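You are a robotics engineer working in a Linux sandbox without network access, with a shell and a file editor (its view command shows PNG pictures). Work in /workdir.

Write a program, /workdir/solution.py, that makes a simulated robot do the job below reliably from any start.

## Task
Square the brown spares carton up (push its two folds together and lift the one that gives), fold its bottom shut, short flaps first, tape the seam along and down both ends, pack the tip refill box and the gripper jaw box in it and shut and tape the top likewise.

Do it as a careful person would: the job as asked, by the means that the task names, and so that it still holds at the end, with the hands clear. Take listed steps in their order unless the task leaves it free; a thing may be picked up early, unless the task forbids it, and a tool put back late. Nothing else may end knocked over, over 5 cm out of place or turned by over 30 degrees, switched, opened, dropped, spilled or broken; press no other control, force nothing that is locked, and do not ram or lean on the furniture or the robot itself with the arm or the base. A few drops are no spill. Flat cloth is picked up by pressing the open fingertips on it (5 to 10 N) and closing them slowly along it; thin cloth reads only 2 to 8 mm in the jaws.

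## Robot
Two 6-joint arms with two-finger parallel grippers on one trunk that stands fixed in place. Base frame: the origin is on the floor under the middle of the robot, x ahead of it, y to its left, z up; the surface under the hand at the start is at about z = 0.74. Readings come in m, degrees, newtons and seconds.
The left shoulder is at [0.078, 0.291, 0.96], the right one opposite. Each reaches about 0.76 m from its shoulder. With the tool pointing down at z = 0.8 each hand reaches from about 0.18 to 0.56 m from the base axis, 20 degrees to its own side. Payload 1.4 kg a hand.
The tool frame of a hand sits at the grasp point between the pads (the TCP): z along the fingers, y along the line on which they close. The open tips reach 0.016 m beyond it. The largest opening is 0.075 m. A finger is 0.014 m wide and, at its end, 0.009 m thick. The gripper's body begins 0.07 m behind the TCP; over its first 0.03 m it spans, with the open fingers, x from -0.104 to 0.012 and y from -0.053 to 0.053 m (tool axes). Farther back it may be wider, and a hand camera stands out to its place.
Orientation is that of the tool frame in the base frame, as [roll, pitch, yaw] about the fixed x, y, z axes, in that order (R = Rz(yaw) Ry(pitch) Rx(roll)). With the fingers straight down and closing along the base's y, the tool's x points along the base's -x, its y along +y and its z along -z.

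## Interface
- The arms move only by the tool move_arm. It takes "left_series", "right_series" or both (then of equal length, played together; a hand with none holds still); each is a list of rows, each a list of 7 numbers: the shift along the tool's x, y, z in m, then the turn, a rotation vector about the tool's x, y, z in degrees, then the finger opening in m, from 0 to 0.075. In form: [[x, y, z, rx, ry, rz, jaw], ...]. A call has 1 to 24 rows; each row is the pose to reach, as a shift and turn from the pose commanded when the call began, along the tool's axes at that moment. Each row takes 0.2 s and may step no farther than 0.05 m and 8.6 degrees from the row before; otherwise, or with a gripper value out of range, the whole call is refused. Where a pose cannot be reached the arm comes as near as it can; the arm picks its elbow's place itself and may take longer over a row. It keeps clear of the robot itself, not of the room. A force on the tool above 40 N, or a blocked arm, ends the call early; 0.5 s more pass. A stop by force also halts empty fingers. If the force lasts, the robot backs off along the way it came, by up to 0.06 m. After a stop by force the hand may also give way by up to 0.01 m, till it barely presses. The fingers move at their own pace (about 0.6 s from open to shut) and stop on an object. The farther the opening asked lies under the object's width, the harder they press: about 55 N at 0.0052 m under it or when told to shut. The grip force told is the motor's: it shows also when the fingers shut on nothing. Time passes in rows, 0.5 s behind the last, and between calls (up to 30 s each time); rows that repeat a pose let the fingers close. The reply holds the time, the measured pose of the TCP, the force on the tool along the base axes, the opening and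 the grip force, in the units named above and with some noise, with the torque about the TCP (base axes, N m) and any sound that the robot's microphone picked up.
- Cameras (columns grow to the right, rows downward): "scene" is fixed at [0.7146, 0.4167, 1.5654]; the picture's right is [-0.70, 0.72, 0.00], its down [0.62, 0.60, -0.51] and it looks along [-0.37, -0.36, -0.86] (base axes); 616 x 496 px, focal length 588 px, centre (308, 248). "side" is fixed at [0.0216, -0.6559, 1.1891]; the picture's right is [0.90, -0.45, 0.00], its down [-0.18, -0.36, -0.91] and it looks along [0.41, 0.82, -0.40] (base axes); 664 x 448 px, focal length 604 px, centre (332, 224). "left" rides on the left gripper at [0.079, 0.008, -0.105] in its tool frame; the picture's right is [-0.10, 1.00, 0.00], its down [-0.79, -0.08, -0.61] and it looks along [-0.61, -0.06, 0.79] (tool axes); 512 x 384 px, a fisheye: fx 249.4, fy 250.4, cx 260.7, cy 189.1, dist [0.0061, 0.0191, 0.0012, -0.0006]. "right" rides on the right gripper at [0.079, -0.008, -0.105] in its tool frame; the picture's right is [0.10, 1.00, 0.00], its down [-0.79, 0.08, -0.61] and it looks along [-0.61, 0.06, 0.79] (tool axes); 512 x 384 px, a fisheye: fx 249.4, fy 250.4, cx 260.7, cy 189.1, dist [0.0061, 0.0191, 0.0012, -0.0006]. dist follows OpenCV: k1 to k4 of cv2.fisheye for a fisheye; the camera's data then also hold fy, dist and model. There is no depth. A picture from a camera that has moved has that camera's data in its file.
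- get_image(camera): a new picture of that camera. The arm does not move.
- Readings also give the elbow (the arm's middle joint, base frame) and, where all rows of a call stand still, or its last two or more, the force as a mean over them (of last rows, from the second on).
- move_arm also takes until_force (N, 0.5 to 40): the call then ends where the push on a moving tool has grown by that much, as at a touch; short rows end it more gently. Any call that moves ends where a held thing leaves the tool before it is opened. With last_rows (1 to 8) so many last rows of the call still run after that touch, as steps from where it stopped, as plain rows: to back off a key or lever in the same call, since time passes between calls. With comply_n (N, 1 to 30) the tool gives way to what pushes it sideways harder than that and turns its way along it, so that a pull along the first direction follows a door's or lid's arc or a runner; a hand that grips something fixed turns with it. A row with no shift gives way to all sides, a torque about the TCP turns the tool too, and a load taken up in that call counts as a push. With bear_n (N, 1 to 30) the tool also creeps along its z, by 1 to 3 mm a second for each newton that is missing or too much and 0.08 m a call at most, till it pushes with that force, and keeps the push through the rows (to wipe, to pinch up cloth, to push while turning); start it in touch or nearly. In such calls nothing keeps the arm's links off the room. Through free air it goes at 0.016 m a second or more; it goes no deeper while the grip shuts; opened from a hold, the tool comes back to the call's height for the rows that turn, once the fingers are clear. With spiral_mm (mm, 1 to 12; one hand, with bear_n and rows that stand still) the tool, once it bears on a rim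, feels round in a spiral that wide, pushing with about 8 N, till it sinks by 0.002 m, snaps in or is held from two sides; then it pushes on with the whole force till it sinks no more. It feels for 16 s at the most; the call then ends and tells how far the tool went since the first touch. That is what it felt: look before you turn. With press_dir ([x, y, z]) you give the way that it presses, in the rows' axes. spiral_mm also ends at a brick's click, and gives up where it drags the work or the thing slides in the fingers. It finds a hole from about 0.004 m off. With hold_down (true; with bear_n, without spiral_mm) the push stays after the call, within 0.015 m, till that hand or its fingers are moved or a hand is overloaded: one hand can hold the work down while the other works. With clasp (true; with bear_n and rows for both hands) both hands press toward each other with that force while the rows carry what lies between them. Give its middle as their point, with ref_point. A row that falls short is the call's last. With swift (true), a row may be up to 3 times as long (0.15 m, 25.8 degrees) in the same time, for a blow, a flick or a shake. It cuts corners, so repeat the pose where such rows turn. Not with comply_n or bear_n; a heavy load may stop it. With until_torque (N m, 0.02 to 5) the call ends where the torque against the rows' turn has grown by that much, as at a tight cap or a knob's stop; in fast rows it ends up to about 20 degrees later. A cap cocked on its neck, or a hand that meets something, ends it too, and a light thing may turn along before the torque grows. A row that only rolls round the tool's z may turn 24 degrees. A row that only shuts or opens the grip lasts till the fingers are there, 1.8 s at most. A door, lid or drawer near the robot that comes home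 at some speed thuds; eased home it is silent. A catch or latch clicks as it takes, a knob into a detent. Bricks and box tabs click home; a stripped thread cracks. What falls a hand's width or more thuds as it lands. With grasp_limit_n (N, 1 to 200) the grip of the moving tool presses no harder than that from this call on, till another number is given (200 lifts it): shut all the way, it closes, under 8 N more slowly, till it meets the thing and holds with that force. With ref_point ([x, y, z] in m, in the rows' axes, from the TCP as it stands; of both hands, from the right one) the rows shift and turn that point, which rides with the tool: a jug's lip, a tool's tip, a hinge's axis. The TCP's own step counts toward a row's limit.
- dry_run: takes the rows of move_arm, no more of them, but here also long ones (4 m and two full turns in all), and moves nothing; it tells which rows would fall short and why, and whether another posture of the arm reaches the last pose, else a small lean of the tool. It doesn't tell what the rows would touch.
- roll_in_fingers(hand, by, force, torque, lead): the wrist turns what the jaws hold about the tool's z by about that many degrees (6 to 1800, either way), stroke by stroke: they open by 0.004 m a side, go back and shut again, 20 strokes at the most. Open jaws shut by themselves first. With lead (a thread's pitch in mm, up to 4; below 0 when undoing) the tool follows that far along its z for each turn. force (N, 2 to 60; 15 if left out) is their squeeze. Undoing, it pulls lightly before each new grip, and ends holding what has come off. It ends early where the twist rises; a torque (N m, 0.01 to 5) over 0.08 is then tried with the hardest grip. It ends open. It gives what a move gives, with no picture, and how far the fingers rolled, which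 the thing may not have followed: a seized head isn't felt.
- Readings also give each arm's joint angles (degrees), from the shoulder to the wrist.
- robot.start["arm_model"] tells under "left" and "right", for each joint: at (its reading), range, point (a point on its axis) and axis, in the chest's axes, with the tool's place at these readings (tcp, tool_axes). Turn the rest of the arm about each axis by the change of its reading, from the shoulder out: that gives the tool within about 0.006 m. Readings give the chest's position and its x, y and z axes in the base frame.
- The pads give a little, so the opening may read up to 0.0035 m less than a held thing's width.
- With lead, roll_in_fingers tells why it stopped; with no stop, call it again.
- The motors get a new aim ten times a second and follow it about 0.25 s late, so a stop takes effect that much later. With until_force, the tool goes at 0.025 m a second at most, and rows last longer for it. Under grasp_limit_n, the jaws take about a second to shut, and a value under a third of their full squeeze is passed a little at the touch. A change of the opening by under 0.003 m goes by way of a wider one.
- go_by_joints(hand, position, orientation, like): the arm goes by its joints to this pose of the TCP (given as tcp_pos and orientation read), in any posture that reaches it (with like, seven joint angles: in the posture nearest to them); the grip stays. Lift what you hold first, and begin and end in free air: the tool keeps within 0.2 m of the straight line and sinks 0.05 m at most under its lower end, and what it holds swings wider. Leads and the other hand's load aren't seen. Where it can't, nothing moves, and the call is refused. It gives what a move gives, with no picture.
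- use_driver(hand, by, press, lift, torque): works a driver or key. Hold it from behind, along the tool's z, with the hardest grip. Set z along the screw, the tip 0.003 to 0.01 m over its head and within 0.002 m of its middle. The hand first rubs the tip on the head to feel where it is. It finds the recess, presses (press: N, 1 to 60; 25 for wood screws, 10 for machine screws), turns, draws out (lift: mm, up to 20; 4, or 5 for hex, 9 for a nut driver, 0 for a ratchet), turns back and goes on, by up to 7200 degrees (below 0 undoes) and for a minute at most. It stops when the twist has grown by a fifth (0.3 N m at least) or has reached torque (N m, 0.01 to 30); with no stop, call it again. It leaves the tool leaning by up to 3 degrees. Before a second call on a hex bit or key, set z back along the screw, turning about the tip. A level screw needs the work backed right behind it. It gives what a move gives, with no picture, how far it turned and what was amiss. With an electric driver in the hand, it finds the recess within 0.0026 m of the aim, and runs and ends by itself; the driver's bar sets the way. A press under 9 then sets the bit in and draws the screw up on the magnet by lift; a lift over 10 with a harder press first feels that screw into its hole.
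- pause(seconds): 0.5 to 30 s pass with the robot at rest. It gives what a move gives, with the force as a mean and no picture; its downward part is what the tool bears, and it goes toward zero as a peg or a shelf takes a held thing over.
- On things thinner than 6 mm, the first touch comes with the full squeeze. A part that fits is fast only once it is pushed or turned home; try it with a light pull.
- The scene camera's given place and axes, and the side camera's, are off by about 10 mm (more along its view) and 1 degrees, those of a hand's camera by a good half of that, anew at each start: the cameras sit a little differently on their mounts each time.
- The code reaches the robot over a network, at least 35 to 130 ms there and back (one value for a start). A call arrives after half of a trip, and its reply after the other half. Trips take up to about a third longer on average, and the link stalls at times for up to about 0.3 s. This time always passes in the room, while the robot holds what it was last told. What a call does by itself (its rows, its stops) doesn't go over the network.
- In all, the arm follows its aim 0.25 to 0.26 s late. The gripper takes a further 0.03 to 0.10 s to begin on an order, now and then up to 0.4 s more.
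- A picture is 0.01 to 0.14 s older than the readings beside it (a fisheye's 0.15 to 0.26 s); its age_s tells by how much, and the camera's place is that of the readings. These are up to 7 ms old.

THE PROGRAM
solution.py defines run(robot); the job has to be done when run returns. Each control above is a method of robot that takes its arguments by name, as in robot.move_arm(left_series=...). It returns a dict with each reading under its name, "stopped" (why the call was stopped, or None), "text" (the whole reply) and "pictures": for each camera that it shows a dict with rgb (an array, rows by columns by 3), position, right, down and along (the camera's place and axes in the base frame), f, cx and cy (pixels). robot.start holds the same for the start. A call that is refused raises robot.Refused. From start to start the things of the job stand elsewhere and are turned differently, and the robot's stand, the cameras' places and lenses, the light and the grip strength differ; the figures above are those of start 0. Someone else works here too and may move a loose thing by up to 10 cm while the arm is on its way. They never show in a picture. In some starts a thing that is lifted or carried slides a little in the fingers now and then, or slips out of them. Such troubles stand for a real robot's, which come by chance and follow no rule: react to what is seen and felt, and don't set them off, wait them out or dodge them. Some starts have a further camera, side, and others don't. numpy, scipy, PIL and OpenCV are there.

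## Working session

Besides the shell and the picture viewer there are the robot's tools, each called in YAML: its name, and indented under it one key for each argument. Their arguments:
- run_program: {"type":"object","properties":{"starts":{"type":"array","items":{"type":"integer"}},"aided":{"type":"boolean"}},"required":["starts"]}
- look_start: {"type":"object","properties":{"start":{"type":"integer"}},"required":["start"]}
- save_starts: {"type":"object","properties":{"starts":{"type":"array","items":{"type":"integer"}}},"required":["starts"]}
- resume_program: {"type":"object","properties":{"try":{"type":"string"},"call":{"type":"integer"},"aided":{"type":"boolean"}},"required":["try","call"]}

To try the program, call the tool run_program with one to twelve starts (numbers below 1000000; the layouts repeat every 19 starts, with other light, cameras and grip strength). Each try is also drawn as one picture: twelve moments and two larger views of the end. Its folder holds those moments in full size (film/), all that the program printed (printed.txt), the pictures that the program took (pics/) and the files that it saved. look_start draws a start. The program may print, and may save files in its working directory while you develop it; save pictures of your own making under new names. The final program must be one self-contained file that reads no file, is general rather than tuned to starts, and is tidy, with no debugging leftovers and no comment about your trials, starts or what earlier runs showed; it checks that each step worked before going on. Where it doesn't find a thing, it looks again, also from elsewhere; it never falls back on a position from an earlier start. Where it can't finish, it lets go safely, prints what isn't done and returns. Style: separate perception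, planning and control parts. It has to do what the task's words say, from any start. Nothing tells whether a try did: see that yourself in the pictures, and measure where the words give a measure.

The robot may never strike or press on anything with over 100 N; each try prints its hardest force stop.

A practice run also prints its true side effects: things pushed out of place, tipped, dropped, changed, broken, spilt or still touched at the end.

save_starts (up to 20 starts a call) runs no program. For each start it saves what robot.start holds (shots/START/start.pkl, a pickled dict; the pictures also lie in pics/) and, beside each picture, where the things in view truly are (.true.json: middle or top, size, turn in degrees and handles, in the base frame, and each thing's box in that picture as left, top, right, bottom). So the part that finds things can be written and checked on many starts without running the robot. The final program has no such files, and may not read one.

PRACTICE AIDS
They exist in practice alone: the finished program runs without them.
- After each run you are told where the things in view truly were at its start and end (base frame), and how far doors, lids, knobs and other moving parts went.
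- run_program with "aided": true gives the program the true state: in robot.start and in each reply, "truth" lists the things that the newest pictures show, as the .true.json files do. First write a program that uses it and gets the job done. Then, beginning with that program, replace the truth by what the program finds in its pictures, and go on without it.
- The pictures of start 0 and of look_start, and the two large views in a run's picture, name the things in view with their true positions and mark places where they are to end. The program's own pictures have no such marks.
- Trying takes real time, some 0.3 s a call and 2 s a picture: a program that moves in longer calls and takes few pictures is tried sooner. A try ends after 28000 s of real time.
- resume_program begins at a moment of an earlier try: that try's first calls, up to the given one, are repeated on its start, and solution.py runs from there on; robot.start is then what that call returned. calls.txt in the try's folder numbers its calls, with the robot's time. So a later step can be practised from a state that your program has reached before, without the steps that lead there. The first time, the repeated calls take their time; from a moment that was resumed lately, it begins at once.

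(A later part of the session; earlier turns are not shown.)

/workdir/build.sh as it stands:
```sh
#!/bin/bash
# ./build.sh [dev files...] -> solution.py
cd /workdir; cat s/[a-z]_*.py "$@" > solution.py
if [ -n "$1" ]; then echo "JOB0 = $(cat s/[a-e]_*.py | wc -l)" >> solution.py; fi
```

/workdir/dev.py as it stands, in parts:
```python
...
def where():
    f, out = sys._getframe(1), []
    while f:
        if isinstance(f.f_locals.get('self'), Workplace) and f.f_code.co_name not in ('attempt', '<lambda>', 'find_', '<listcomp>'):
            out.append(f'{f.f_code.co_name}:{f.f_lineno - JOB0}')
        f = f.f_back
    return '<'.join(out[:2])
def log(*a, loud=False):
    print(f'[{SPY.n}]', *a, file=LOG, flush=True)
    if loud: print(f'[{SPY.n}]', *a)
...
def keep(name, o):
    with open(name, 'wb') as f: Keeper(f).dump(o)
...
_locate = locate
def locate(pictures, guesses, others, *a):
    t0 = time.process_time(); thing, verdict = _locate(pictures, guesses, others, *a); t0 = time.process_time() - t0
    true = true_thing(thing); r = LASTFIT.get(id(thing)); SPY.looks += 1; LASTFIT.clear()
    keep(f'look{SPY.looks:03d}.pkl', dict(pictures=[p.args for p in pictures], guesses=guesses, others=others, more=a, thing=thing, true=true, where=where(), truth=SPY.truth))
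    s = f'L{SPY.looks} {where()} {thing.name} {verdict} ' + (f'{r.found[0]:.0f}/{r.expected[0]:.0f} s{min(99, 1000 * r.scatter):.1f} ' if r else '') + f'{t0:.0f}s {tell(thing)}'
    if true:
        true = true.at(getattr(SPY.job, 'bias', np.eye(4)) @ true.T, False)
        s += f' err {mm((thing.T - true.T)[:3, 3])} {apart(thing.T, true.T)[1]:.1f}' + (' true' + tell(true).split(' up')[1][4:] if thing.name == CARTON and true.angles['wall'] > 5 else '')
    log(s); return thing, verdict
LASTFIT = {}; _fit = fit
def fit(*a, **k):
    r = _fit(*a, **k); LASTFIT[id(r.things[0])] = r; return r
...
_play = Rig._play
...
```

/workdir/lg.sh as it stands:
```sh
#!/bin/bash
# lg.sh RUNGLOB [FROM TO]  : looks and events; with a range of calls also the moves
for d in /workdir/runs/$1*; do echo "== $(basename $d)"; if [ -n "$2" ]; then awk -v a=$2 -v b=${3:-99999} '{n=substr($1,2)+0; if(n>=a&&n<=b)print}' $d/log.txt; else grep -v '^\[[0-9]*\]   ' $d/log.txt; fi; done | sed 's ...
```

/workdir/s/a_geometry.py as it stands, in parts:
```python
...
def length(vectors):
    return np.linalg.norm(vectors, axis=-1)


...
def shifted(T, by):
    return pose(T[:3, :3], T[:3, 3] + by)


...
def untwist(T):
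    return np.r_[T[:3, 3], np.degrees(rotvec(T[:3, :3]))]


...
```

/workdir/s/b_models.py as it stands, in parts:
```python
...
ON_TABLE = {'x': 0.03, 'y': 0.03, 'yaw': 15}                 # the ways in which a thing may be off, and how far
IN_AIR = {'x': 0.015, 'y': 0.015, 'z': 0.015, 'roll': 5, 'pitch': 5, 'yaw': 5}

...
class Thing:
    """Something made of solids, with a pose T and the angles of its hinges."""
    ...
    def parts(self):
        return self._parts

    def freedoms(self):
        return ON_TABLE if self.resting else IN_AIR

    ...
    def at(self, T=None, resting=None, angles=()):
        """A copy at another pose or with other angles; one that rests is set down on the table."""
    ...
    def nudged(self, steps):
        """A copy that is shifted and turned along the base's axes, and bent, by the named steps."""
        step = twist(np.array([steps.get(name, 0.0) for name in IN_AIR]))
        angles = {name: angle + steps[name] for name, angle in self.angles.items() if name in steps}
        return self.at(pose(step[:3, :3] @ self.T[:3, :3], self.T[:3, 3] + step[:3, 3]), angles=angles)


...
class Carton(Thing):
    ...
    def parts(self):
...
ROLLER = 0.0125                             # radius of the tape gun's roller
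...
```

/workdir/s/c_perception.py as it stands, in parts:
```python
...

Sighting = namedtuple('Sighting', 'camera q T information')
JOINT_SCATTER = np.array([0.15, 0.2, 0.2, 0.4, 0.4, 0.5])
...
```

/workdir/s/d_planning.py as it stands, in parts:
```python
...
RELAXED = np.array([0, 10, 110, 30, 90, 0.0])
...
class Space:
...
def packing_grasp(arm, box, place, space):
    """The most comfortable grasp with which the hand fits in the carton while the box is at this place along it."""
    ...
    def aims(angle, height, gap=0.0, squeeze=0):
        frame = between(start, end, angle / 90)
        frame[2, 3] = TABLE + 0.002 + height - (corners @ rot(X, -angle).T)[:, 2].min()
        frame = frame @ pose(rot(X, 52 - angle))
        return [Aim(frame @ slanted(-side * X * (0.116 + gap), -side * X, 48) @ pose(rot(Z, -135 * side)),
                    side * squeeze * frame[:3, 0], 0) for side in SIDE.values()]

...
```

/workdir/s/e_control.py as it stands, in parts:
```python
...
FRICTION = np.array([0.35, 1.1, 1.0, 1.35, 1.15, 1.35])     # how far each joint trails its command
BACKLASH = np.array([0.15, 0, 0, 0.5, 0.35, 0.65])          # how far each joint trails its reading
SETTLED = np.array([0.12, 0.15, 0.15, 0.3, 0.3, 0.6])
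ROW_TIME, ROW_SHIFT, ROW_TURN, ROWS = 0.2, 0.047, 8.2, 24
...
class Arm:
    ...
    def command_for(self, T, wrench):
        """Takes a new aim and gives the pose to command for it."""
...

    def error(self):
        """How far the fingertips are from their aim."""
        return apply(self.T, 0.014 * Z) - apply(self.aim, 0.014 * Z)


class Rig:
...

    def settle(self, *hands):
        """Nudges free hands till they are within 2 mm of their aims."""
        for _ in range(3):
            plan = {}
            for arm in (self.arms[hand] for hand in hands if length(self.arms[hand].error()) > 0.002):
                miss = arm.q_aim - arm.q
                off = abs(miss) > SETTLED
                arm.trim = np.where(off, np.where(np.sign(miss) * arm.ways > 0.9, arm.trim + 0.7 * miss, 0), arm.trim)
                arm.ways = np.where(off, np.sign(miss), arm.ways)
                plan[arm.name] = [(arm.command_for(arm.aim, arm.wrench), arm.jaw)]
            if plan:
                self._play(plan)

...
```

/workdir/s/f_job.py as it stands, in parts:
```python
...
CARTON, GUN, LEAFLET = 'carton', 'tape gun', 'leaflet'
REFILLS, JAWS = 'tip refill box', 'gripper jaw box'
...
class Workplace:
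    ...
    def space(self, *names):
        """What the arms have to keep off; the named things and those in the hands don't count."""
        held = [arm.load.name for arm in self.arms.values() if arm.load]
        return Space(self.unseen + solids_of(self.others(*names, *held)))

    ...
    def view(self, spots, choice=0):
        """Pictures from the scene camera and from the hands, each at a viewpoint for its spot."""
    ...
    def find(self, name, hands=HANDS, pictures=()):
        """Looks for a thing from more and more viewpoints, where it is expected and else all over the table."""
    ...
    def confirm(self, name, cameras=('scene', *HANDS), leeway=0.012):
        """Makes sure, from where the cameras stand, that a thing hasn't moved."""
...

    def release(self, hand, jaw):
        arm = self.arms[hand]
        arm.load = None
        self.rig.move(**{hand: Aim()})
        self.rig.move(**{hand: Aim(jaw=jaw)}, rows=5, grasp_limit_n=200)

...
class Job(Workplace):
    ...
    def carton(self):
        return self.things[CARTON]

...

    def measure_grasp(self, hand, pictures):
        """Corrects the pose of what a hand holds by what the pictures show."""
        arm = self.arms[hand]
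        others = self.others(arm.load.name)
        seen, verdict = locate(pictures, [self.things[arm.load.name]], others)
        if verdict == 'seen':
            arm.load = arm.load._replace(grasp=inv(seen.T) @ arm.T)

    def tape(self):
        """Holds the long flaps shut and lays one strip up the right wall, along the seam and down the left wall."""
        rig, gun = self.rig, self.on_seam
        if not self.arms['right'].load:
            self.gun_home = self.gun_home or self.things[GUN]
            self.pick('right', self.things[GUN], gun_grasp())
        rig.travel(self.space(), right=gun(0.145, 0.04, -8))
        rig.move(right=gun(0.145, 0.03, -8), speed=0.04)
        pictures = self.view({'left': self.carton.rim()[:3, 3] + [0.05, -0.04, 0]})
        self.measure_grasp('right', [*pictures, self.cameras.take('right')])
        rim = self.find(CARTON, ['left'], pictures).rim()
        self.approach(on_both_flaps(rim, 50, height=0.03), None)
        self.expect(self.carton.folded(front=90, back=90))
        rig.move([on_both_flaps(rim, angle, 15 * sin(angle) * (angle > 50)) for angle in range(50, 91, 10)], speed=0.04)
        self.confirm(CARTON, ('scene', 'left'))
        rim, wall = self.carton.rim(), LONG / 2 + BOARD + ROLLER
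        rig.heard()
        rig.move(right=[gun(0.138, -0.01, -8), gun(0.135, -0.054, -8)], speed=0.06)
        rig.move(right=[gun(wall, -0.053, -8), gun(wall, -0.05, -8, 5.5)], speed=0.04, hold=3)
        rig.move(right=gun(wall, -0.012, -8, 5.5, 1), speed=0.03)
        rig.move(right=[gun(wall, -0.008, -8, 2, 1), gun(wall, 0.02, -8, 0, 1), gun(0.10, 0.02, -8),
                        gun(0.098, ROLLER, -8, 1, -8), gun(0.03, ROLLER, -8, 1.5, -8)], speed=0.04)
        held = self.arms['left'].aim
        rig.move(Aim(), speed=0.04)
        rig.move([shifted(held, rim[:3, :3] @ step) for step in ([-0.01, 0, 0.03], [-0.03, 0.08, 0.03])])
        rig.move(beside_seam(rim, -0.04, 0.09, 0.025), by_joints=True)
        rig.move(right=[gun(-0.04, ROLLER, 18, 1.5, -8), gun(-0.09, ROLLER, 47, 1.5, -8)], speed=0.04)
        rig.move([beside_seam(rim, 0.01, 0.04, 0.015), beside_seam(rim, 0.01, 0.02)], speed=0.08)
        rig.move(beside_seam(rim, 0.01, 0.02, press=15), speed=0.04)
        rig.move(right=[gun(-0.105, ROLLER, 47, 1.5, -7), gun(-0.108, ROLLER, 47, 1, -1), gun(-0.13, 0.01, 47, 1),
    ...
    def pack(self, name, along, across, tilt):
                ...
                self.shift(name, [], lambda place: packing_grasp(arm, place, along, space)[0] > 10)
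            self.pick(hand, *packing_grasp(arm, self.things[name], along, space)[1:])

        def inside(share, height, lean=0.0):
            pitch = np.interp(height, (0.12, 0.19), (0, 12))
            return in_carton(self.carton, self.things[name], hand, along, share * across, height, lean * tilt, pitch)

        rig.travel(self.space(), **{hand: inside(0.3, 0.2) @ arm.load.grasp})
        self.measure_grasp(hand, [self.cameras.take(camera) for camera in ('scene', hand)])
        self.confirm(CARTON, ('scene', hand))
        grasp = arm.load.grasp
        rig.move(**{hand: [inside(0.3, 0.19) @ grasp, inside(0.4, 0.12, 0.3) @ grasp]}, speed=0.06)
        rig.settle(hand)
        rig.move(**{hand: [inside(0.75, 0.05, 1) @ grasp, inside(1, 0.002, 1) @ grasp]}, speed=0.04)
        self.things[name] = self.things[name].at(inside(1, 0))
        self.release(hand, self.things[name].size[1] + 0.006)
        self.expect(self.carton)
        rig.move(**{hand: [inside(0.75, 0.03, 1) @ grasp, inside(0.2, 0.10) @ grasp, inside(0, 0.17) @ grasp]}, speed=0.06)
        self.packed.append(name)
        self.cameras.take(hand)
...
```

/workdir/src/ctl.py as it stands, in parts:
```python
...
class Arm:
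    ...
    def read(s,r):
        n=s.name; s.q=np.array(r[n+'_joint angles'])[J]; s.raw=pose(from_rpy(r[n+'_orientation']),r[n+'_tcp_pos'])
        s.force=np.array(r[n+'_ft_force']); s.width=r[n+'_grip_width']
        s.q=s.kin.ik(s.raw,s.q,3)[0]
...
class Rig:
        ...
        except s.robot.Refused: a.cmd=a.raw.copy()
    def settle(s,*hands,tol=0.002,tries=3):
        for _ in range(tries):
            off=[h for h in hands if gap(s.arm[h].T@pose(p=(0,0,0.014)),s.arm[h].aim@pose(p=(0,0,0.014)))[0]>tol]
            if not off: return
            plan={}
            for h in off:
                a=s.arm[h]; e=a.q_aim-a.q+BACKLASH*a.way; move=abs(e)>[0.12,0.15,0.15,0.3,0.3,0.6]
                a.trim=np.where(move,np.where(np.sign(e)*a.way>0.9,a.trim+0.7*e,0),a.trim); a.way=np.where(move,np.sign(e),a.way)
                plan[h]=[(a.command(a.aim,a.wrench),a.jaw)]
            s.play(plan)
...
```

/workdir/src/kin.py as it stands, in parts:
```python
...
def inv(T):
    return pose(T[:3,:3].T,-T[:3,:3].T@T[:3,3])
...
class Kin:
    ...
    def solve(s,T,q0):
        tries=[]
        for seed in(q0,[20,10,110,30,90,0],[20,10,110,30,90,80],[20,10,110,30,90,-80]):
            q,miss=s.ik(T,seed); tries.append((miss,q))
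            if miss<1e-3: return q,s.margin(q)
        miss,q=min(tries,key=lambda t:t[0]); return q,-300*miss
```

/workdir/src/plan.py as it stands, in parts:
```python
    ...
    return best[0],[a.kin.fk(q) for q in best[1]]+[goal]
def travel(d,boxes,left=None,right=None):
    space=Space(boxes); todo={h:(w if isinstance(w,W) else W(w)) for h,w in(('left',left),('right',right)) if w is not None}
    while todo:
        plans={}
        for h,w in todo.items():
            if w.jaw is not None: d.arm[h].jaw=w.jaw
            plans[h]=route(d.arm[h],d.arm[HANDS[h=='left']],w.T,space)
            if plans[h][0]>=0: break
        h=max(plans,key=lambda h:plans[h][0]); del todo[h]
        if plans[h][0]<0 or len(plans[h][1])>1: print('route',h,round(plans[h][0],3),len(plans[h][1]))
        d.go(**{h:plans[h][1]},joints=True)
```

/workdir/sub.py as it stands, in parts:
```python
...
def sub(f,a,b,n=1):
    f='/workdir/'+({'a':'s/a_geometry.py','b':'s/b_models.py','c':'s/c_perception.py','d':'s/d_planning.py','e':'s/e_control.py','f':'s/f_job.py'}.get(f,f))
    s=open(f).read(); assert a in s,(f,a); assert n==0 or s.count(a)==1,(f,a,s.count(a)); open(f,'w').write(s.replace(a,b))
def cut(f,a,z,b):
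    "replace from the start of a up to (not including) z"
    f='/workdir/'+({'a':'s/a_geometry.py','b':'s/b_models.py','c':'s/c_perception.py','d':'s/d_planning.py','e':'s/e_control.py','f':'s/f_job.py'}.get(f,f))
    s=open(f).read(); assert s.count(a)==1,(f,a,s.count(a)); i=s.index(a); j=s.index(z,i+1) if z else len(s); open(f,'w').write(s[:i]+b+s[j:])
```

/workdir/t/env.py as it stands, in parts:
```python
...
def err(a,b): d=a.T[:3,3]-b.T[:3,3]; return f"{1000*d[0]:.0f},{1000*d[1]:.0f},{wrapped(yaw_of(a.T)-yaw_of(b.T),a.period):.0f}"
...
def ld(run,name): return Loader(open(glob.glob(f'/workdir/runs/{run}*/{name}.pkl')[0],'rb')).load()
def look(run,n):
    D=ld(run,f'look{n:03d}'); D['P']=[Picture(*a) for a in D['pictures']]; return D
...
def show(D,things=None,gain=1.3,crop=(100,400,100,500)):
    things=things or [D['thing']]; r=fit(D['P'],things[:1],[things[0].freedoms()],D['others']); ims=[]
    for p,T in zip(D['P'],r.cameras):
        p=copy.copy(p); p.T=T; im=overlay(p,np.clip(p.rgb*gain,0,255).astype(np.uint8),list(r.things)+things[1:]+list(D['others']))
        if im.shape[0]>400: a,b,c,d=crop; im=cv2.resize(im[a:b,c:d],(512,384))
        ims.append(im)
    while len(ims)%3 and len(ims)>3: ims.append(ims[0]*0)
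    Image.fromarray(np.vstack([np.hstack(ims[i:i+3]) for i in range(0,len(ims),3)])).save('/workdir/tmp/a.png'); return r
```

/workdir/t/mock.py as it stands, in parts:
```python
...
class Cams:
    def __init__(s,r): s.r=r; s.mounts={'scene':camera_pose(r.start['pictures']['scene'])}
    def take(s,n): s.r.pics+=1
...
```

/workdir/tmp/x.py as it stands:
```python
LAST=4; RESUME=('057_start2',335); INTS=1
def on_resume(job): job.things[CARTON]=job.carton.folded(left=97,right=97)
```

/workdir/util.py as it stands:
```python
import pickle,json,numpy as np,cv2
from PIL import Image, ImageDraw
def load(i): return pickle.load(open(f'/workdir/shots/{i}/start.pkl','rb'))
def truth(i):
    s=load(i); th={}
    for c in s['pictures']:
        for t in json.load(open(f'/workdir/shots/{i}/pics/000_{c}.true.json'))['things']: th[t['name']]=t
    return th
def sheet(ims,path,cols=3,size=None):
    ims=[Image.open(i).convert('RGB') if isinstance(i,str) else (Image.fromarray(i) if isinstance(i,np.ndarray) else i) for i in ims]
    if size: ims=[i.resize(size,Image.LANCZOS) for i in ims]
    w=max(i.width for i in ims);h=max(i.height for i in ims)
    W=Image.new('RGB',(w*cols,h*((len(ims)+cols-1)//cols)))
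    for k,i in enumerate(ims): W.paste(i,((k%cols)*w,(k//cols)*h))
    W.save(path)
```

```bash
cd /workdir; export OMP_NUM_THREADS=1; cat > tmp/e.py <<'E'
from sub import *
sub('b',"IN_AIR = {'x': 0.015, 'y': 0.015, 'z': 0.015, 'roll': 5, 'pitch': 5, 'yaw': 5}","IN_FINGERS = {'x': 0.012, 'y': 0.0015, 'z': 0.007, 'roll': 1, 'pitch': 3, 'yaw': 1}    # in the tool's axes")
sub('b',"return ON_TABLE if self.resting else IN_AIR","return ON_TABLE")
sub('b',"for name in IN_AIR]","for name in IN_FINGERS]")
sub('c',"Sighting = namedtuple(",'''def seen_grasp(picture, mount, thing, grasp):
    """How a hand truly holds a thing, going by the thing's first solid in that hand's picture."""
    picture = copy.copy(picture)
    picture.T, picture.slack = mount, np.repeat((0.001, 0.2), 3)
    solid, T = thing.parts()[0]
    held = Thing(thing.name, [(solid, inv(grasp) @ T)]).at(resting=False)
    result = fit([picture], [held], [IN_FINGERS], reach=0.015)
    return grasp @ inv(result.things[0].T) if result.found[0] >= max(12, 0.55 * result.expected[0]) else grasp


Sighting = namedtuple(''')
cut('f',"    def measure_grasp(","    def tape(","")
sub('f',"    def release(self, hand, jaw):",'''    def measure_grasp(self, hand):
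        """Looks at what a hand holds, which may have slid in the fingers."""
        arm, mount = self.arms[hand], self.cameras.mounts[hand]
        grasp = seen_grasp(self.cameras.take(hand), mount, self.things[arm.load.name], arm.load.grasp)
        arm.load = arm.load._replace(grasp=grasp)
        return grasp

    def release(self, hand, jaw):''')
sub('f','''        pictures = self.view({'left': self.carton.rim()[:3, 3] + [0.05, -0.04, 0]})
        self.measure_grasp('right', [*pictures, self.cameras.take('right')])
        rim = self.find(CARTON, ['left'], pictures).rim()
''','''        self.measure_grasp('right')
        rim = self.carton.rim()
''')
sub('f',"gun(0.03, ROLLER, -8, 1.5, -8)]","gun(0.03, ROLLER, -18, 1.5, -8)]")
sub('f','''        self.measure_grasp(hand, [self.cameras.take(camera) for camera in ('scene', hand)])
        self.confirm(CARTON, ('scene', hand))
        grasp = arm.load.grasp
''','''        grasp = self.measure_grasp(hand)
        self.confirm(CARTON, ('scene', hand))
''')
cut('e',"    def settle(","    def travel(",'''    def settle(self, *hands):
        """Nudges free hands till they are within 2 mm of their aims."""
        for _ in range(3):
            plan = {arm.name: [(arm.nudge(), arm.jaw)] for arm in map(self.arms.get, hands) if length(arm.error()) > 0.002}
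            if plan:
                self._play(plan)

''')
sub('e','''    def error(self):''','''    def nudge(self):
        """The pose to command so that the joints make up what they miss; one that turns back is led gently."""
        miss = self.q_aim - self.q
        way = np.where(abs(miss) > SETTLED, np.sign(miss), 0)
        self.trim = np.where(way * self.ways > 0.9, self.trim + 0.8 * miss, np.where(way, -0.45 * FRICTION * way, self.trim))
        self.ways = np.where(way, way, self.ways)
        return self.command_for(self.aim, self.wrench)

    def error(self):''')
sub('e',"SETTLED = np.array([0.12, 0.15, 0.15, 0.3, 0.3, 0.6])","SETTLED = np.array([0.17, 0.2, 0.2, 0.4, 0.4, 0.9])")
E
python3 - < tmp/e.py
cat >> dev.py <<'E'
_seen_grasp = seen_grasp
def seen_grasp(picture, mount, thing, grasp):
    g = _seen_grasp(picture, mount, thing, grasp); r = list(LASTFIT.values())[-1]; SPY.looks += 1
    keep(f'look{SPY.looks:03d}.pkl', dict(pictures=[picture.args], mount=mount, thing=thing, grasp=grasp, g=g))
    log(f'L{SPY.looks}', where(), f'grasp {r.found[0]:.0f}/{r.expected[0]:.0f}', untwist(inv(g) @ grasp) * [1e3, 1e3, 1e3, 1, 1, 1]); return g
E
sed -i 's/if g<0.004: s.note(.arms.,1000\*g)/if g<0.045: s.note("arms",1000*g)/' t/mock.py; sed -i "s/^def locate(pictures/def seen_grasp(p,m,t,g): return g\ndef locate(pictures/; s/s.mounts={'scene'/s.mounts={'left':0,'right':0,'scene'/" t/mock.py; python3 t/mock.py 2
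echo "RESUME=('058_start2',420); INTS=2; WATCH={'tape':['scene']}" > tmp/x.py; ./build.sh dev.py tmp/x.py
```

```text
== 2  shift tip refill box 0,140,60;The carton is packed, shut and taped.
   calls 410 pics 153 t 849 cpu 59 gun 0,0,-15 place [0.42, -0.035]
   fold_short_flaps:480<fold_flaps:455 arms 22
   fold_short_flaps:482<fold_flaps:455 arms 12
   bend_front_flap:499<fold_flaps:462 arms 12
   bend_front_flap:501<fold_flaps:462 arms 19
   tape:545<close_end:447 arms 39
   tape:548<close_end:447 arms 40
   tape:552<close_end:447 arms 22
   tape:553<close_end:447 arms 16
   tape:554<close_end:447 arms -6
   tape:556<close_end:447 arms 18
   tape:559<close_end:447 arms 10
   tape:563<close_end:447 arms 7
   tape:564<close_end:447 arms 5
   tape:565<close_end:447 arms 28
   approach:239<splay:589 arms 17
   approach:240<splay:589 arms 31
   splay:591<pack:602 arms 30
   splay:594<pack:602 arms 43
```

resume_program:
  try: "058_start2"
  call: 420
  aided: true

```text
start 2: the program ran to its end; ended at 1119 s after 243 calls; force stops 0; side effects: spares jaws is still touched; picture: runs/059_start2/film.png
truly, at the start (base frame, m): brown spares carton middle [0.39, -0.05, 0.742], turned -90.0 degrees; tip refill box middle [0.485, 0.206, 0.761], turned -52.0 degrees; brown spares carton inside top [0.345, -0.05, 0.813], turned -90.0 degrees; gripper jaw box middle [0.536, -0.48, 0.758], turned -148.0 degrees; blue tape gun middle [0.33, -0.479, 0.769], turned -82.0 degrees; brown spares carton right bottom flap middle [0.308, -0.225, 0.744], turned to -0.0 degrees (shut 90.0, open 0.0); brown spares carton back bottom flap middle [0.304, -0.19, 0.751], turned to 0.0 degrees (shut 90.0, open 0.0); brown spares carton right wall middle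 [0.39, -0.225, 0.744], turned to 2.0 degrees (shut 90.0, open 0.0); brown spares carton back wall middle [0.39, -0.19, 0.751], turned to 178.0 degrees (shut 90.0, open 0.0); plunger middle [0.51, 0.766, 0.778], turned -90.0 degrees; brown spares carton right top flap middle [0.472, -0.225, 0.744], turned to -0.0 degrees (shut 90.0, open 0.0); drive bar middle [0.335, 0.825, 0.761], turned -90.0 degrees
truly, at the end (base frame, m): brown spares carton middle [0.448, 0.011, 0.792], turned -88.0 degrees; tip refill box middle [0.347, 0.021, 0.768], turned -87.0 degrees; gripper jaw box middle [0.574, -0.501, 0.758], turned -153.0 degrees; blue tape gun middle [0.339, -0.47, 0.769], turned -81.0 degrees; brown spares carton left top flap middle [0.371, 0.125, 0.872], turned to -21.6 degrees (shut 90.0, open 0.0); brown spares carton left wall middle [0.372, 0.111, 0.792], turned to 87.2 degrees (shut 90.0, open 0.0); brown spares carton back top flap middle [0.306, -0.001, 0.879], turned to 0.6 degrees (shut 90.0, open 0.0); brown spares carton front top flap middle [0.448, 0.011, 0.879], turned to 0.5 degrees (shut 90.0, open 0.0); brown spares carton left bottom flap middle [0.375, 0.076, 0.746], turned to 90.0 degrees (shut 90.0, open 0.0); brown spares carton back wall middle [0.305, -0.001, 0.792], turned to 92.8 degrees (shut 90.0, open 0.0); leaflet middle [0.714, -0.12, 0.873], turned -90.0 degrees; brown spares carton back bottom flap middle [0.341, 0.0, 0.742], turned to 90.2 degrees (shut 90.0, open 0.0); brown spares carton right top flap middle [0.382, -0.115, 0.872], turned to -21.1 degrees (shut 90.0, open 0.0); brown spares carton front bottom flap middle [0.413, 0.009, 0.742], turned to 90.3 degrees (shut 90.0, open 0.0); brown spares carton right wall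 middle [0.381, -0.102, 0.792], turned to 87.2 degrees (shut 90.0, open 0.0)
truly, parts that move: brown spares carton right bottom flap turns from 90 (shut) to 0 (open) degrees: -0 at the start, -0 to 97.3 on the way, 90 at the end; brown spares carton back bottom flap turns from 90 (shut) to 0 (open) degrees: 0 at the start, -1.6 to 90.5 on the way, 90.2 at the end; brown spares carton right wall turns from 90 (shut) to 0 (open) degrees: 2 at the start, 2 to 88.9 on the way, 87.2 at the end; brown spares carton back wall turns from 90 (shut) to 0 (open) degrees: 178 at the start, 91.1 to 178 on the way, 92.8 at the end; brown spares carton right top flap turns from 90 (shut) to 0 (open) degrees: -0 at the start, -41.7 to -0 on the way, -21.1 at the end; brown spares carton front bottom flap turns from 90 (shut) to 0 (open) degrees: 0.1 at the start, 0.1 to 90.5 on the way, 90.3 at the end; brown spares carton left bottom flap turns from 90 (shut) to 0 (open) degrees: 96.8 at the start, 90 to 96.8 on the way, 90 at the end; brown spares carton left wall turns from 90 (shut) to 0 (open) degrees: 88.9 at the start, 87.2 to 88.9 on the way, 87.2 at the end
[475] INTERRUPTED tape:563<close_end:447 a pose was out of reach
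[636] INTERRUPTED confirm:77<pick:132 the gripper jaw box has moved
[663] INTERRUPTED confirm:77<pick:132 the gripper jaw box has moved
[663] END 1118s cpu 85
```

```bash
cd /workdir; ./lg.sh 059 421 535 | sed 's/<[a-z_]*:[0-9]*//' | grep -v "view:" | cut -c1-200
```

```text
== 059_start2
[421] pick:131 r e[-4 0 -3] w50 F[0 1 0] | [420 -25 861] y-33 r-0 p0 w87 52,97,52,96
[423] L1 confirm:72 tape gun seen 107/119 s2.9 0s [271 -632 769] y-1 err [-2 -3 0] 0.5
[424] pick:134 r e[-9 0 -2] w50 F[0 1 0] 
[425] pick:135 r e[-1 -1 -1] w50 F[-2 -1 1] 
[426] pick:136 r e[0 -1 -1] w22 F[-1 1 4] 
[427] pick:140 r e[6 1 2] w22 F[0 0 -5] 
[428] tape:532 r e[-2 0 1] w22 F[-3 0 -6] | [420 -25 861] y-33 r0 p0 w87 52,97,52,96
[430] tape:533 r e[-1 1 -4] w22 F[2 0 -3] 
[432] L2 measure_grasp:146 grasp 25/28 [-0.7 -0.1 0.4 -0.2 -1.2 -0.4]
[433] approach:239 l e[1 -1 -3] w69 F[-2 3 -2] | [420 -25 861] y-33 r-0 p0 w87 52,97,52,96
[434] approach:240 l e[3 -5 1] w69 F[-2 1 -2] r e[1 1 1] w22 F[1 0 -4] 
[435] approach:240 l e[-3 -1 -1] w69 F[0 -2 0] r e[2 -1 -3] w22 F[1 0 -5] 
[436] approach:240 l e[-3 0 0] w69 F[1 -2 1] r e[0 -1 -6] w22 F[0 0 -6] 
[439] L3 confirm:72 carton seen 58/58 s3.6 1s [419 -20 862] y-32 up1.0 w87 55,107,56,95 0,0,0,0 err [-1 5 1] 1.2 truew87 52,97,52,96 2,0,2,0
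[440] tape:538 l e[-9 4 -5] w36 F[-2 0 19] | [416 -24 861] y-33 r-0 p0 w87 90,97,90,96
[443] L4 confirm:72 carton seen 82/83 s2.9 1s [416 -21 862] y-32 up1.0 w87 88,107,90,95 0,0,0,0 err [0 4 1] 1.0 truew87 90,97,90,96 1,0,0,0
[444] tape:542 r e[1 -4 -3] w22 F[0 0 -3] 
[446] tape:543 r e[4 -3 -3] w22 F[6 -3 -4] heard: rip 
[448] tape:544 r e[4 -5 -4] w22 F[5 -3 -6] heard: rip 
[450] tape:545 r e[-2 0 -4] w22 F[3 1 4] heard: rip, rip 
[452] tape:548 l e[-7 4 -2] w36 F[-4 2 7] 
[454] tape:549 l e[1 0 -2] w36 F[2 0 1] 
[456] tape:550 l e[3 2 -3] w0 F[-2 1 0] 
[459] tape:551 r e[-4 2 -3] w22 F[1 -1 6] heard: rip, rip 
[461] tape:552 l e[-2 2 -3] w0 F[4 0 2] | [416 -25 861] y-33 r0 p0 w87 90,97,90,96
[463] tape:553 l e[-2 4 -9] w0 F[-3 1 10] | [416 -25 861] y-33 r-0 p0 w87 90,97,90,96
[465] tape:554 r e[1 -3 -4] w22 F[-5 4 -4] heard: rip, rip | [416 -25 861] y-33 r-0 p-0 w87 90,97,90,96
[467] tape:556 r e[1 -1 -3] w22 F[-4 2 -1] heard: rip | [416 -25 861] y-33 r-0 p0 w87 90,97,90,96
[469] tape:559 r e[-1 -1 1] w22 F[-2 3 -4] 
[471] tape:559 r e[0 0 4] w22 F[-2 3 -5] heard: snap 
[475] INTERRUPTED tape:563 a pose was out of reach
[475] tape:563 r e[2 -2 -4] w22 F[0 -1 -5] | [420 -29 861] y-30 r-0 p0 w87 90,97,90,96
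[477] back_off:198 l e[29 -15 4] w0 F[-1 2 0] r e[0 2 0] w22 F[1 -1 -6] | [420 -29 861] y-31 r-0 p0 w87 90,97,90,96
[480] L5 find:62 carton seen 91/96 s3.7 1s [423 -33 862] y-30 up1.0 w87 94,106,90,95 0,0,0,0 err [3 -4 1] 1.0 truew87 90,97,90,96 1,0,0,0
[482] put:160 r e[-4 3 -2] w22 F[0 0 -3] | [420 -29 861] y-31 r0 p0 w87 90,97,90,96
[483] put:161 r e[-5 2 -3] w22 F[-1 -1 -3] 
[484] put:162 r e[2 1 -2] w22 F[2 -1 -5] 
[485] put:162 r e[2 1 -1] w22 F[-2 -1 -5] 
[486] put:162 r e[-3 1 -1] w22 F[0 0 -6] 
[487] put:163 r e[1 -4 0] w22 F[0 1 -1] 
[488] release:153 r e[-1 -4 -1] w22 F[0 0 1] 
[489] release:154 r e[-2 -3 -1] w47 F[0 0 2] 
[490] put:166 r e[6 -5 4] w47 F[0 0 0] 
[492] L6 find:62 tape gun seen 125/139 s2.9 0s [292 -626 769] y1 err [6 -5 0] 0.6
[497] L7 find:62 carton seen 271/282 s2.3 1s [424 -30 862] y-30 up1.0 w87 99,106,104,95 0,0,0,0 err [4 -1 1] 0.4 truew87 90,97,90,96 1,0,0,0
[497] STEP turn the carton over 789s cpu 11
[499] approach:239 l e[-2 -1 -3] w0 F[-1 0 1] 
[500] approach:239 r e[0 -3 -4] w0 F[0 0 1] 
[501] approach:240 l e[0 -1 -2] w0 F[-1 -1 0] r e[1 -1 -3] w0 F[3 0 0] 
[502] approach:240 r e[1 1 1] w0 F[1 0 0] 
[503] approach:240 l e[-2 -1 -3] w0 F[-1 -1 1] 
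[506] L8 confirm:72 carton seen 191/223 s2.0 1s [421 -28 862] y-30 up1.0 w85 95,99,119,93 0,0,0,0 err [2 1 1] 0.4 truew87 90,97,90,96 1,0,0,0
[507] carry:390 l e[-4 1 -3] w0 F[0 0 1] r e[-6 -2 -7] w0 F[0 0 1] 
[508] carry:391 l e[3 2 -4] w0 F[6 4 0] r e[1 0 0] w0 F[-4 -6 1] | [426 -22 861] y-32 r-0 p-0 w87 90,97,90,96
[509] carry:392 l e[2 2 -6] w0 F[2 2 -2] r e[-2 5 -2] w0 F[-5 -4 -1] | [407 -3 870] y-62 r1 p-1 w87 90,97,90,96
[510] carry:393 l e[6 1 -5] w0 F[2 0 0] r e[-3 5 0] w0 F[-2 0 2] | [409 -4 861] y-64 r0 p-0 w87 90,97,90,96
[511] carry:394 l e[1 0 4] w0 F[-4 0 0] r e[0 -2 0] w0 F[1 -1 -1] | [409 -4 861] y-63 r-0 p-0 w87 90,97,90,96
[517] L9 find:62 carton seen 229/246 s2.4 1s [411 -5 862] y-64 up1.0 w87 97,97,119,93 0,0,0,0 err [2 0 1] 0.2 truew87 90,97,90,96 0,0,1,0
[518] approach:239 l e[-4 5 -2] w0 F[2 0 0] 
[520] approach:239 r e[-2 2 -1] w0 F[1 0 1] 
[521] approach:240 l e[1 0 0] w0 F[0 1 0] r e[0 2 -1] w0 F[-2 0 0] 
[522] approach:240 r e[1 2 2] w0 F[-2 0 0] 
[523] approach:240 r e[-2 1 0] w0 F[-2 1 1] 
[526] L10 confirm:72 carton seen 153/187 s2.1 1s [409 -3 862] y-63 up1.0 w87 100,97,121,93 0,0,0,0 err [-1 2 1] 0.1 truew87 90,97,90,96 0,0,1,0
[527] carry:390 l e[-4 3 -6] w0 F[0 0 2] r e[-3 -4 -3] w0 F[0 0 0] 
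[528] carry:391 l e[0 -1 -1] w0 F[-5 5 0] r e[1 -2 -3] w0 F[5 -4 0] | [413 -10 861] y-63 r-0 p-0 w87 90,97,90,96
[529] carry:392 l e[-3 -3 -4] w0 F[-3 4 0] r e[0 -1 -3] w0 F[2 -5 -2] | [388 -3 871] y-87 r0 p1 w87 90,97,90,96
[530] carry:393 l e[0 0 0] w0 F[0 -1 0] r e[4 -3 -2] w0 F[0 0 -1] | [392 -3 861] y-88 r-0 p0 w87 90,97,90,96
[531] carry:394 l e[2 -1 2] w0 F[-1 -1 -1] r e[0 2 2] w0 F[-1 0 -1] 
```

```bash
cd /workdir; ./lg.sh 059 536 700 | sed 's/<[a-z_]*:[0-9]*//' | grep -v "view:\|approach:" | cut -c1-200; cat > t/sheet.py <<'E'
import sys,glob,cv2,numpy as np
run,ns=sys.argv[1],sys.argv[2].split(','); crop=list(map(int,sys.argv[3].split(','))) if len(sys.argv)>3 else None; W=int(sys.argv[4]) if len(sys.argv)>4 else 400
ims=[]
for n in ns:
    f=sorted(glob.glob(f'/workdir/runs/{run}*/w{int(n):04d}_*.jpg')) if n.isdigit() else sorted(glob.glob(f'/workdir/runs/{run}*/{n}*'))
    for g in f:
        if g.endswith('json'): continue
        im=cv2.imread(g)
        if crop and crop[1]: im=im[crop[0]:crop[1],crop[2]:crop[3]]
        im=cv2.resize(im,(W,int(W*0.8)),interpolation=cv2.INTER_AREA if im.shape[1]>W else cv2.INTER_CUBIC); cv2.putText(im,n[-8:],(3,14),0,0.5,(0,0,255),1); ims.append(im)
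k=max(1,1600//W)
while len(ims)%k and len(ims)>k: ims.append(ims[0]*0)
cv2.imwrite('/workdir/tmp/a.png',np.vstack([np.hstack(ims[i:i+k]) for i in range(0,len(ims),k)]))
E
ls runs/059_start2/pics | tail -100 | grep -v json | tr '\n' ' '
```

```text
== 059_start2
[537] L11 find:62 carton seen 282/293 s2.2 1s [394 -2 862] y-88 up1.0 w87 100,94,121,93 0,0,0,0 err [2 1 1] 0.5 truew87 90,97,90,96 1,0,1,0
[545] L12 confirm:72 carton seen 141/170 s2.1 1s [390 -4 862] y-88 up1.0 w88 110,91,121,93 0,0,0,0 err [-2 -1 1] 0.3 truew87 90,97,90,96 1,0,0,0
[546] roll:368 l e[-4 2 -4] w0 F[0 0 0] r e[-5 -1 -6] w0 F[1 0 0] 
[547] roll:369 l e[2 0 1] w0 F[0 1 2] r e[0 0 -4] w0 F[0 0 -1] 
[548] roll:369 l e[0 -1 0] w0 F[1 -1 -1] r e[3 0 1] w0 F[0 0 -1] 
[549] roll:369 r e[-1 1 0] w0 F[0 1 -2] 
[550] roll:370 l e[-4 0 -2] w0 F[0 5 2] r e[6 0 4] w0 F[0 -5 2] | [393 -2 861] y-87 r-180 p-0 w93 100,0,1,0
[552] roll:371 l e[-2 0 -4] w0 F[-3 4 0] r e[-1 2 -3] w0 F[-3 -4 1] | [397 1 846] y-91 r-88 p2 w87 90,96,90,96
[553] roll:372 l e[2 3 -4] w0 F[-2 1 0] r e[3 -2 -2] w0 F[-3 -1 0] | [402 1 823] y-91 r-87 p2 w87 90,96,90,95
[554] roll:373 l e[1 0 1] w0 F[-2 0 0] r e[-1 -1 1] w0 F[-3 0 0] | [409 0 813] y-92 r-90 p0 w87 90,96,90,95
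[561] L13 find:62 carton seen 259/276 s2.1 2s [410 1 814] y-92 up0.0 w87 100,94,121,93 0,0,0,0 err [1 1 0] 0.2 true w87 90,96,90,95 1,0,1,0
[570] L14 confirm:72 carton seen 153/181 s2.0 1s [410 -2 814] y-92 up0.0 w87 100,94,121,93 0,0,0,0 err [1 -2 0] 0.0 true w87 90,96,90,95 1,0,1,0
[571] roll:368 l e[-2 0 -4] w0 F[0 1 0] r e[-4 -1 -5] w0 F[-1 0 1] 
[572] roll:369 l e[5 0 2] w0 F[1 0 -1] r e[6 0 2] w0 F[0 -1 0] 
[573] roll:369 l e[-1 -1 -3] w0 F[1 0 -1] r e[0 2 0] w0 F[0 -1 -1] 
[574] roll:369 l e[-2 0 -4] w0 F[1 0 -2] 
[575] roll:370 l e[-2 -1 0] w0 F[1 6 1] r e[-2 0 -1] w0 F[-1 -6 1] | [411 1 813] y-92 r-90 p0 w87 90,96,90,95
[577] roll:371 l e[0 0 -2] w0 F[-2 4 0] r e[-2 1 -2] w0 F[-3 -4 0] | [357 0 824] y-90 r-179 p0 w87 90,94,90,94
[578] roll:372 l e[3 2 -4] w0 F[-1 2 0] r e[2 -2 -4] w0 F[-1 0 -1] | [363 0 799] y-90 r-177 p0 w87 90,94,90,94
[579] roll:373 l e[1 0 1] w0 F[-2 0 1] r e[1 0 0] w0 F[-2 1 1] | [367 1 793] y-90 r180 p-0 w87 90,94,90,94
[586] L15 find:62 carton seen 241/289 s2.1 2s [364 1 795] y-89 up-1.0 w87 100,94,121,93 3,1,-0,3 err [-3 0 2] 0.3 true w87 90,94,90,94 1,0,1,0
[586] STEP pack the tip refill box 976s cpu 51
[594] L16 confirm:72 carton seen 225/255 s2.1 1s [369 5 795] y-90 up1.0 w93 -1,1,6,4 121,94,100,93 err [2 4 2] 0.2 truew93 1,0,1,0 90,94,90,94
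[595] splay:591 l e[-5 0 2] w0 F[0 0 0] r e[-5 -1 0] w0 F[0 0 1] 
[596] splay:592 l e[0 -12 3] w0 F[1 -3 4] r e[-2 14 2] w0 F[2 5 5] | [368 0 793] y-90 r0 p-0 w93 1,-39,1,-41
[598] splay:594 l e[-4 -4 -4] w0 F[0 0 -2] r e[-2 5 1] w0 F[0 -1 -1] | [366 0 793] y-89 r0 p-0 w93 1,-21,1,-22
[603] L17 find:62 carton seen 263/318 s2.0 1s [366 -1 795] y-89 up1.0 w93 11,-22,2,-24 121,94,100,93 err [0 0 2] 0.1 truew93 1,-21,1,-22 90,94,90,94
[604] pack:605 r e[-4 -2 0] w0 F[2 1 0] 
[605] pick:131 l e[-5 3 -1] w75 F[-2 0 0] 
[607] L18 confirm:72 tip refill box seen 55/55 s2.6 0s [416 338 761] y-172 err [-4 2 0] 0.3
[608] pick:134 l e[-3 5 -1] w75 F[0 0 1] 
[609] pick:135 l e[1 5 -2] w75 F[-2 1 1] 
[610] pick:135 l e[2 -1 -1] w75 F[-1 0 1] 
[611] pick:135 l e[-1 -2 -1] w75 F[-1 0 0] 
[612] pick:136 l e[-3 -3 0] w51 F[-3 1 0] 
[613] pick:140 l e[1 -3 -1] w51 F[-1 0 -2] 
[615] pack:616 l e[-7 1 -2] w51 F[2 -2 0] 
[616] L19 measure_grasp:146 grasp 23/23 [-1.4 -0.1 2.6 -0.4 -2. 0.8]
[618] L20 confirm:72 carton seen 44/62 s5.2 1s [366 0 795] y-90 up1.0 w93 11,-20,-2,-24 121,94,100,93 err [0 1 2] 0.7 truew93 1,-21,1,-22 90,94,90,94
[619] pack:619 l e[-3 3 1] w51 F[-2 3 -3] 
[620] pack:620 l e[1 0 2] w51 F[-2 4 -1] 
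[621] pack:620 l e[3 -2 -1] w51 F[1 -1 0] 
[622] pack:620 l e[-2 0 -6] w51 F[2 -2 0] 
[623] pack:621 l e[6 -7 5] w51 F[0 0 -1] the left forearm leant on something, up to 5 N | [366 -2 796] y-89 r-0 p-2 w93 1,-21,1,-22
[624] release:153 l e[6 -7 4] w51 F[0 0 0] the left forearm leant on something, up to 4 N 
[625] release:154 l e[7 -8 3] w58 F[2 -1 2] the left forearm leant on something, up to 6 N | [366 -2 796] y-89 r-0 p-2 w93 1,-21,0,-22
[626] pack:625 l e[-1 2 -3] w58 F[1 0 -1] the left forearm leant on something, up to 6 N | [366 -1 793] y-89 r-0 p0 w93 1,-21,0,-22
[632] L21 find:62 carton seen 247/315 s2.1 1s [367 0 795] y-89 up1.0 w93 3,-22,2,-22 121,94,100,93 err [1 1 1] 0.5 truew93 1,-21,0,-22 90,90,90,90
[632] STEP pack the gripper jaw box 1056s cpu 61
[633] pack:605 l e[-4 3 1] w58 F[1 -1 1] 
[634] pick:131 r e[5 -7 0] w75 F[-3 2 0] | [366 -1 793] y-89 r-0 p-0 w93 1,-21,0,-22
[636] L22 confirm:72 gripper jaw box lost 0s [519 -494 758] y-149 err [-64 59 0] 5.1
[636] INTERRUPTED confirm:77 the gripper jaw box has moved
[637] back_off:198 l e[61 -1 10] w58 F[-1 -1 -1] r e[0 -4 10] w75 F[-3 1 0] | [366 0 793] y-89 r-0 p-0 w93 1,-21,0,-22
[640] L23 find:62 gripper jaw box seen 86/104 s4.1 2s [584 -553 758] y-155 err [1 0 0] 0.2
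[641] pack:605 l e[3 0 0] w58 F[2 2 0] | [366 -1 793] y-89 r-0 p-0 w93 1,-21,0,-22
[642] pick:131 r e[-1 0 1] w75 F[-4 2 0] 
[644] L24 confirm:72 gripper jaw box seen 84/86 s2.8 0s [585 -556 758] y-154 err [2 -3 0] 0.8
[645] pick:134 r e[-1 3 1] w75 F[1 -1 0] 
[646] pick:135 r e[2 1 -2] w75 F[-4 2 0] 
[647] pick:135 r e[1 1 -1] w75 F[-4 3 0] 
[648] pick:136 r e[0 -1 -1] w50 F[0 2 2] 
[649] pick:140 r e[-4 -1 -11] w50 F[0 0 -3] 
[650] put:160 r e[-6 1 -12] w50 F[3 -3 -2] 
[651] put:161 r e[-5 0 -4] w50 F[0 0 -1] 
[652] put:162 r e[-1 -2 -4] w50 F[0 -1 -1] 
[653] put:162 r e[-2 1 -3] w50 F[-1 1 -2] 
[654] put:162 r e[-2 2 -1] w50 F[-2 2 -2] 
[655] put:163 r e[1 0 1] w50 F[0 0 -1] 
[656] release:153 r e[1 -1 -1] w50 F[0 0 1] 
[657] release:154 r e[1 0 -1] w75 F[0 0 0] 
[658] put:166 r e[1 1 -4] w75 F[0 1 -1] 
[660] L25 find:62 gripper jaw box seen 90/90 s2.8 0s [557 -515 758] y-155 err [6 -4 0] 0.3
[661] pick:131 r e[3 -4 9] w75 F[-2 1 1] 
[663] L26 confirm:72 gripper jaw box lost 0s [557 -515 758] y-155 err [6 -4 0] 0.3
[663] INTERRUPTED confirm:77 the gripper jaw box has moved
[663] END 1118s cpu 85
551_right.png 558_scene.png 559_left.png 560_right.png 569_scene.png 570_left.png 571_right.png 578_scene.png 579_left.png 580_right.png 589_scene.png 590_left.png 591_right.png 597_scene.png 598_left.png 599_right.png 613_scene.png 614_left.png 615_right.png 622_scene.png 623_left.png 624_right.png 638_scene.png 639_left.png 640_right.png 646_scene.png 647_left.png 648_right.png 655_scene.png 656_left.png 657_right.png 660_scene.png 661_left.png 670_left.png 671_scene.png 672_left.png 681_left.png 684_scene.png 685_left.png 686_right.png 689_scene.png 690_right.png 693_scene.png 694_right.png 697_scene.png 698_right.png 713_scene.png 714_right.png 716_scene.png 717_right.png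 
```

```bash
cd /workdir; export OMP_NUM_THREADS=1; python3 t/sheet.py 059 pics/671_scene,pics/672_left,pics/681_left,pics/684_scene,pics/685_left,pics/686_right,pics/716_scene,pics/717_right 0,0,0,0 400; cp tmp/a.png tmp/b.png; ls runs/059_start2/pics | grep -v json | sed -n '8,36p' | tr '\n' ' '
```

```text
492_left.png 493_right.png 495_scene.png 496_scene.png 497_left.png 499_scene.png 501_scene.png 503_scene.png 505_scene.png 507_scene.png 509_scene.png 511_scene.png 514_scene.png 516_scene.png 518_scene.png 520_scene.png 522_scene.png 524_scene.png 526_scene.png 530_scene.png 533_scene.png 534_left.png 545_scene.png 546_right.png 549_scene.png 550_left.png 551_right.png 558_scene.png 559_left.png 
```

View /workdir/tmp/b.png

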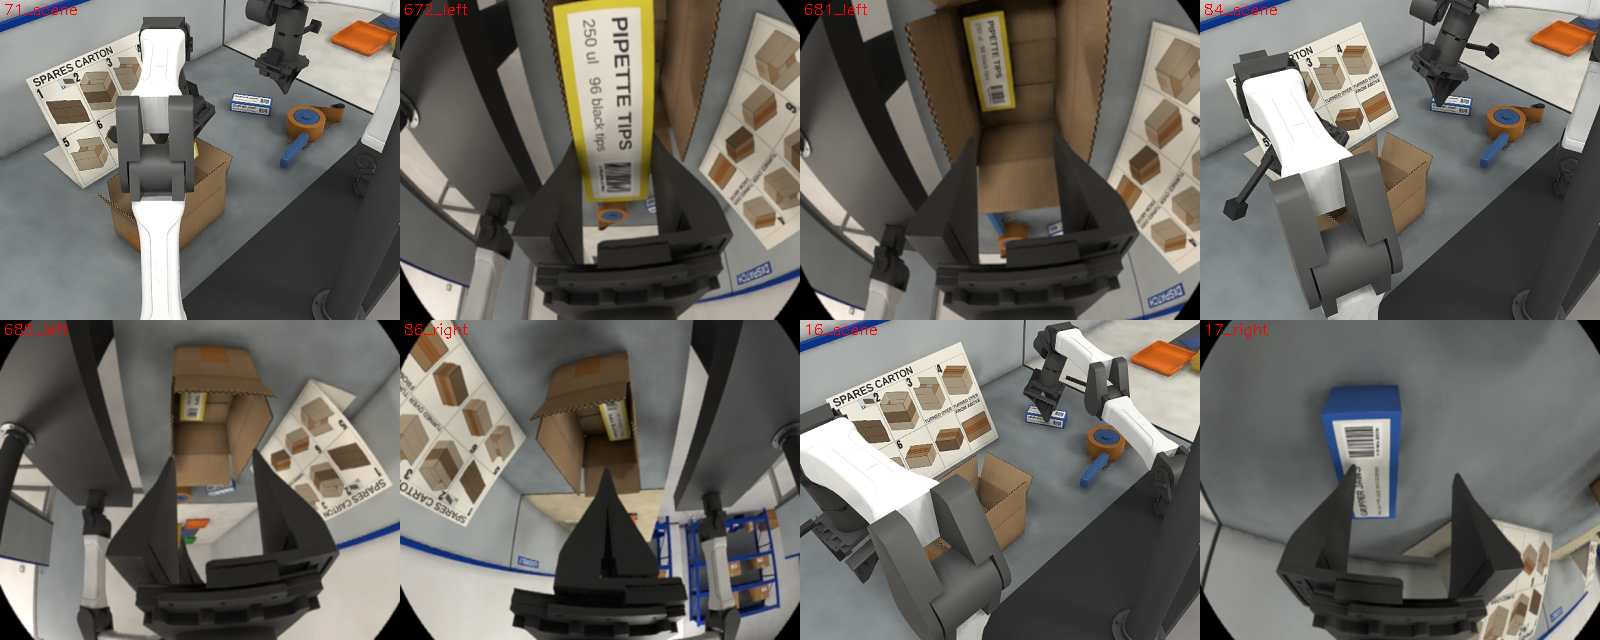

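```bash
cd /workdir; export OMP_NUM_THREADS=1; cat > t/a.py <<'E'
exec(open('/workdir/t/env.py').read())
D=look('059',26); r=show(D,gain=1.2,crop=(80,260,380,620)); print(r.found,r.expected,r.scatter,err(r.things[0],D['true']))
for p in D['P']:
    r=fit([p],[D['thing']],[ON_TABLE],D['others']); print(r.found,r.expected,r.scatter,err(r.things[0],D['true']))
job=ld('059','state0660')[2]; arm=job.arms['right']; b=job.things[JAWS]
sc,c,g=packing_grasp(arm,b,-0.02,job.space(JAWS)); print(sc,untwist(g)); T=shifted(c.T@g,0.06*Z); print(arm.kinematics.solve(T,RELAXED), arm.kinematics.low,arm.kinematics.high)
print([ (m['q'],m['aim']) for m in ld('059','moves') if m['n']==661])
E
python3 t/a.py
```

```text
[48] [90.] 0.004087886654529412 -21,-12,-1
[42] [47.] 0.005841204412009748 -24,-8,-1
[6] [45.] 0.03011115755956494 -18,-12,-1
-12.822668014892926 [ -0.    0.    0.  177.3   0.  -31.3]
(array([-23.8,  72.5,  22.6,  71.5,  75. , -47.4]), np.float64(6.89510056320209e-05)) [-148.  -88.    2.  -88.    2. -118.] [173. 118. 175.  88. 178. 118.]
[(array([-24. ,  71. ,  23.6,  70.3,  75.3, -46.9]), array([-23.8,  72.5,  22.6,  71.5,  75. , -47.4]))]
```

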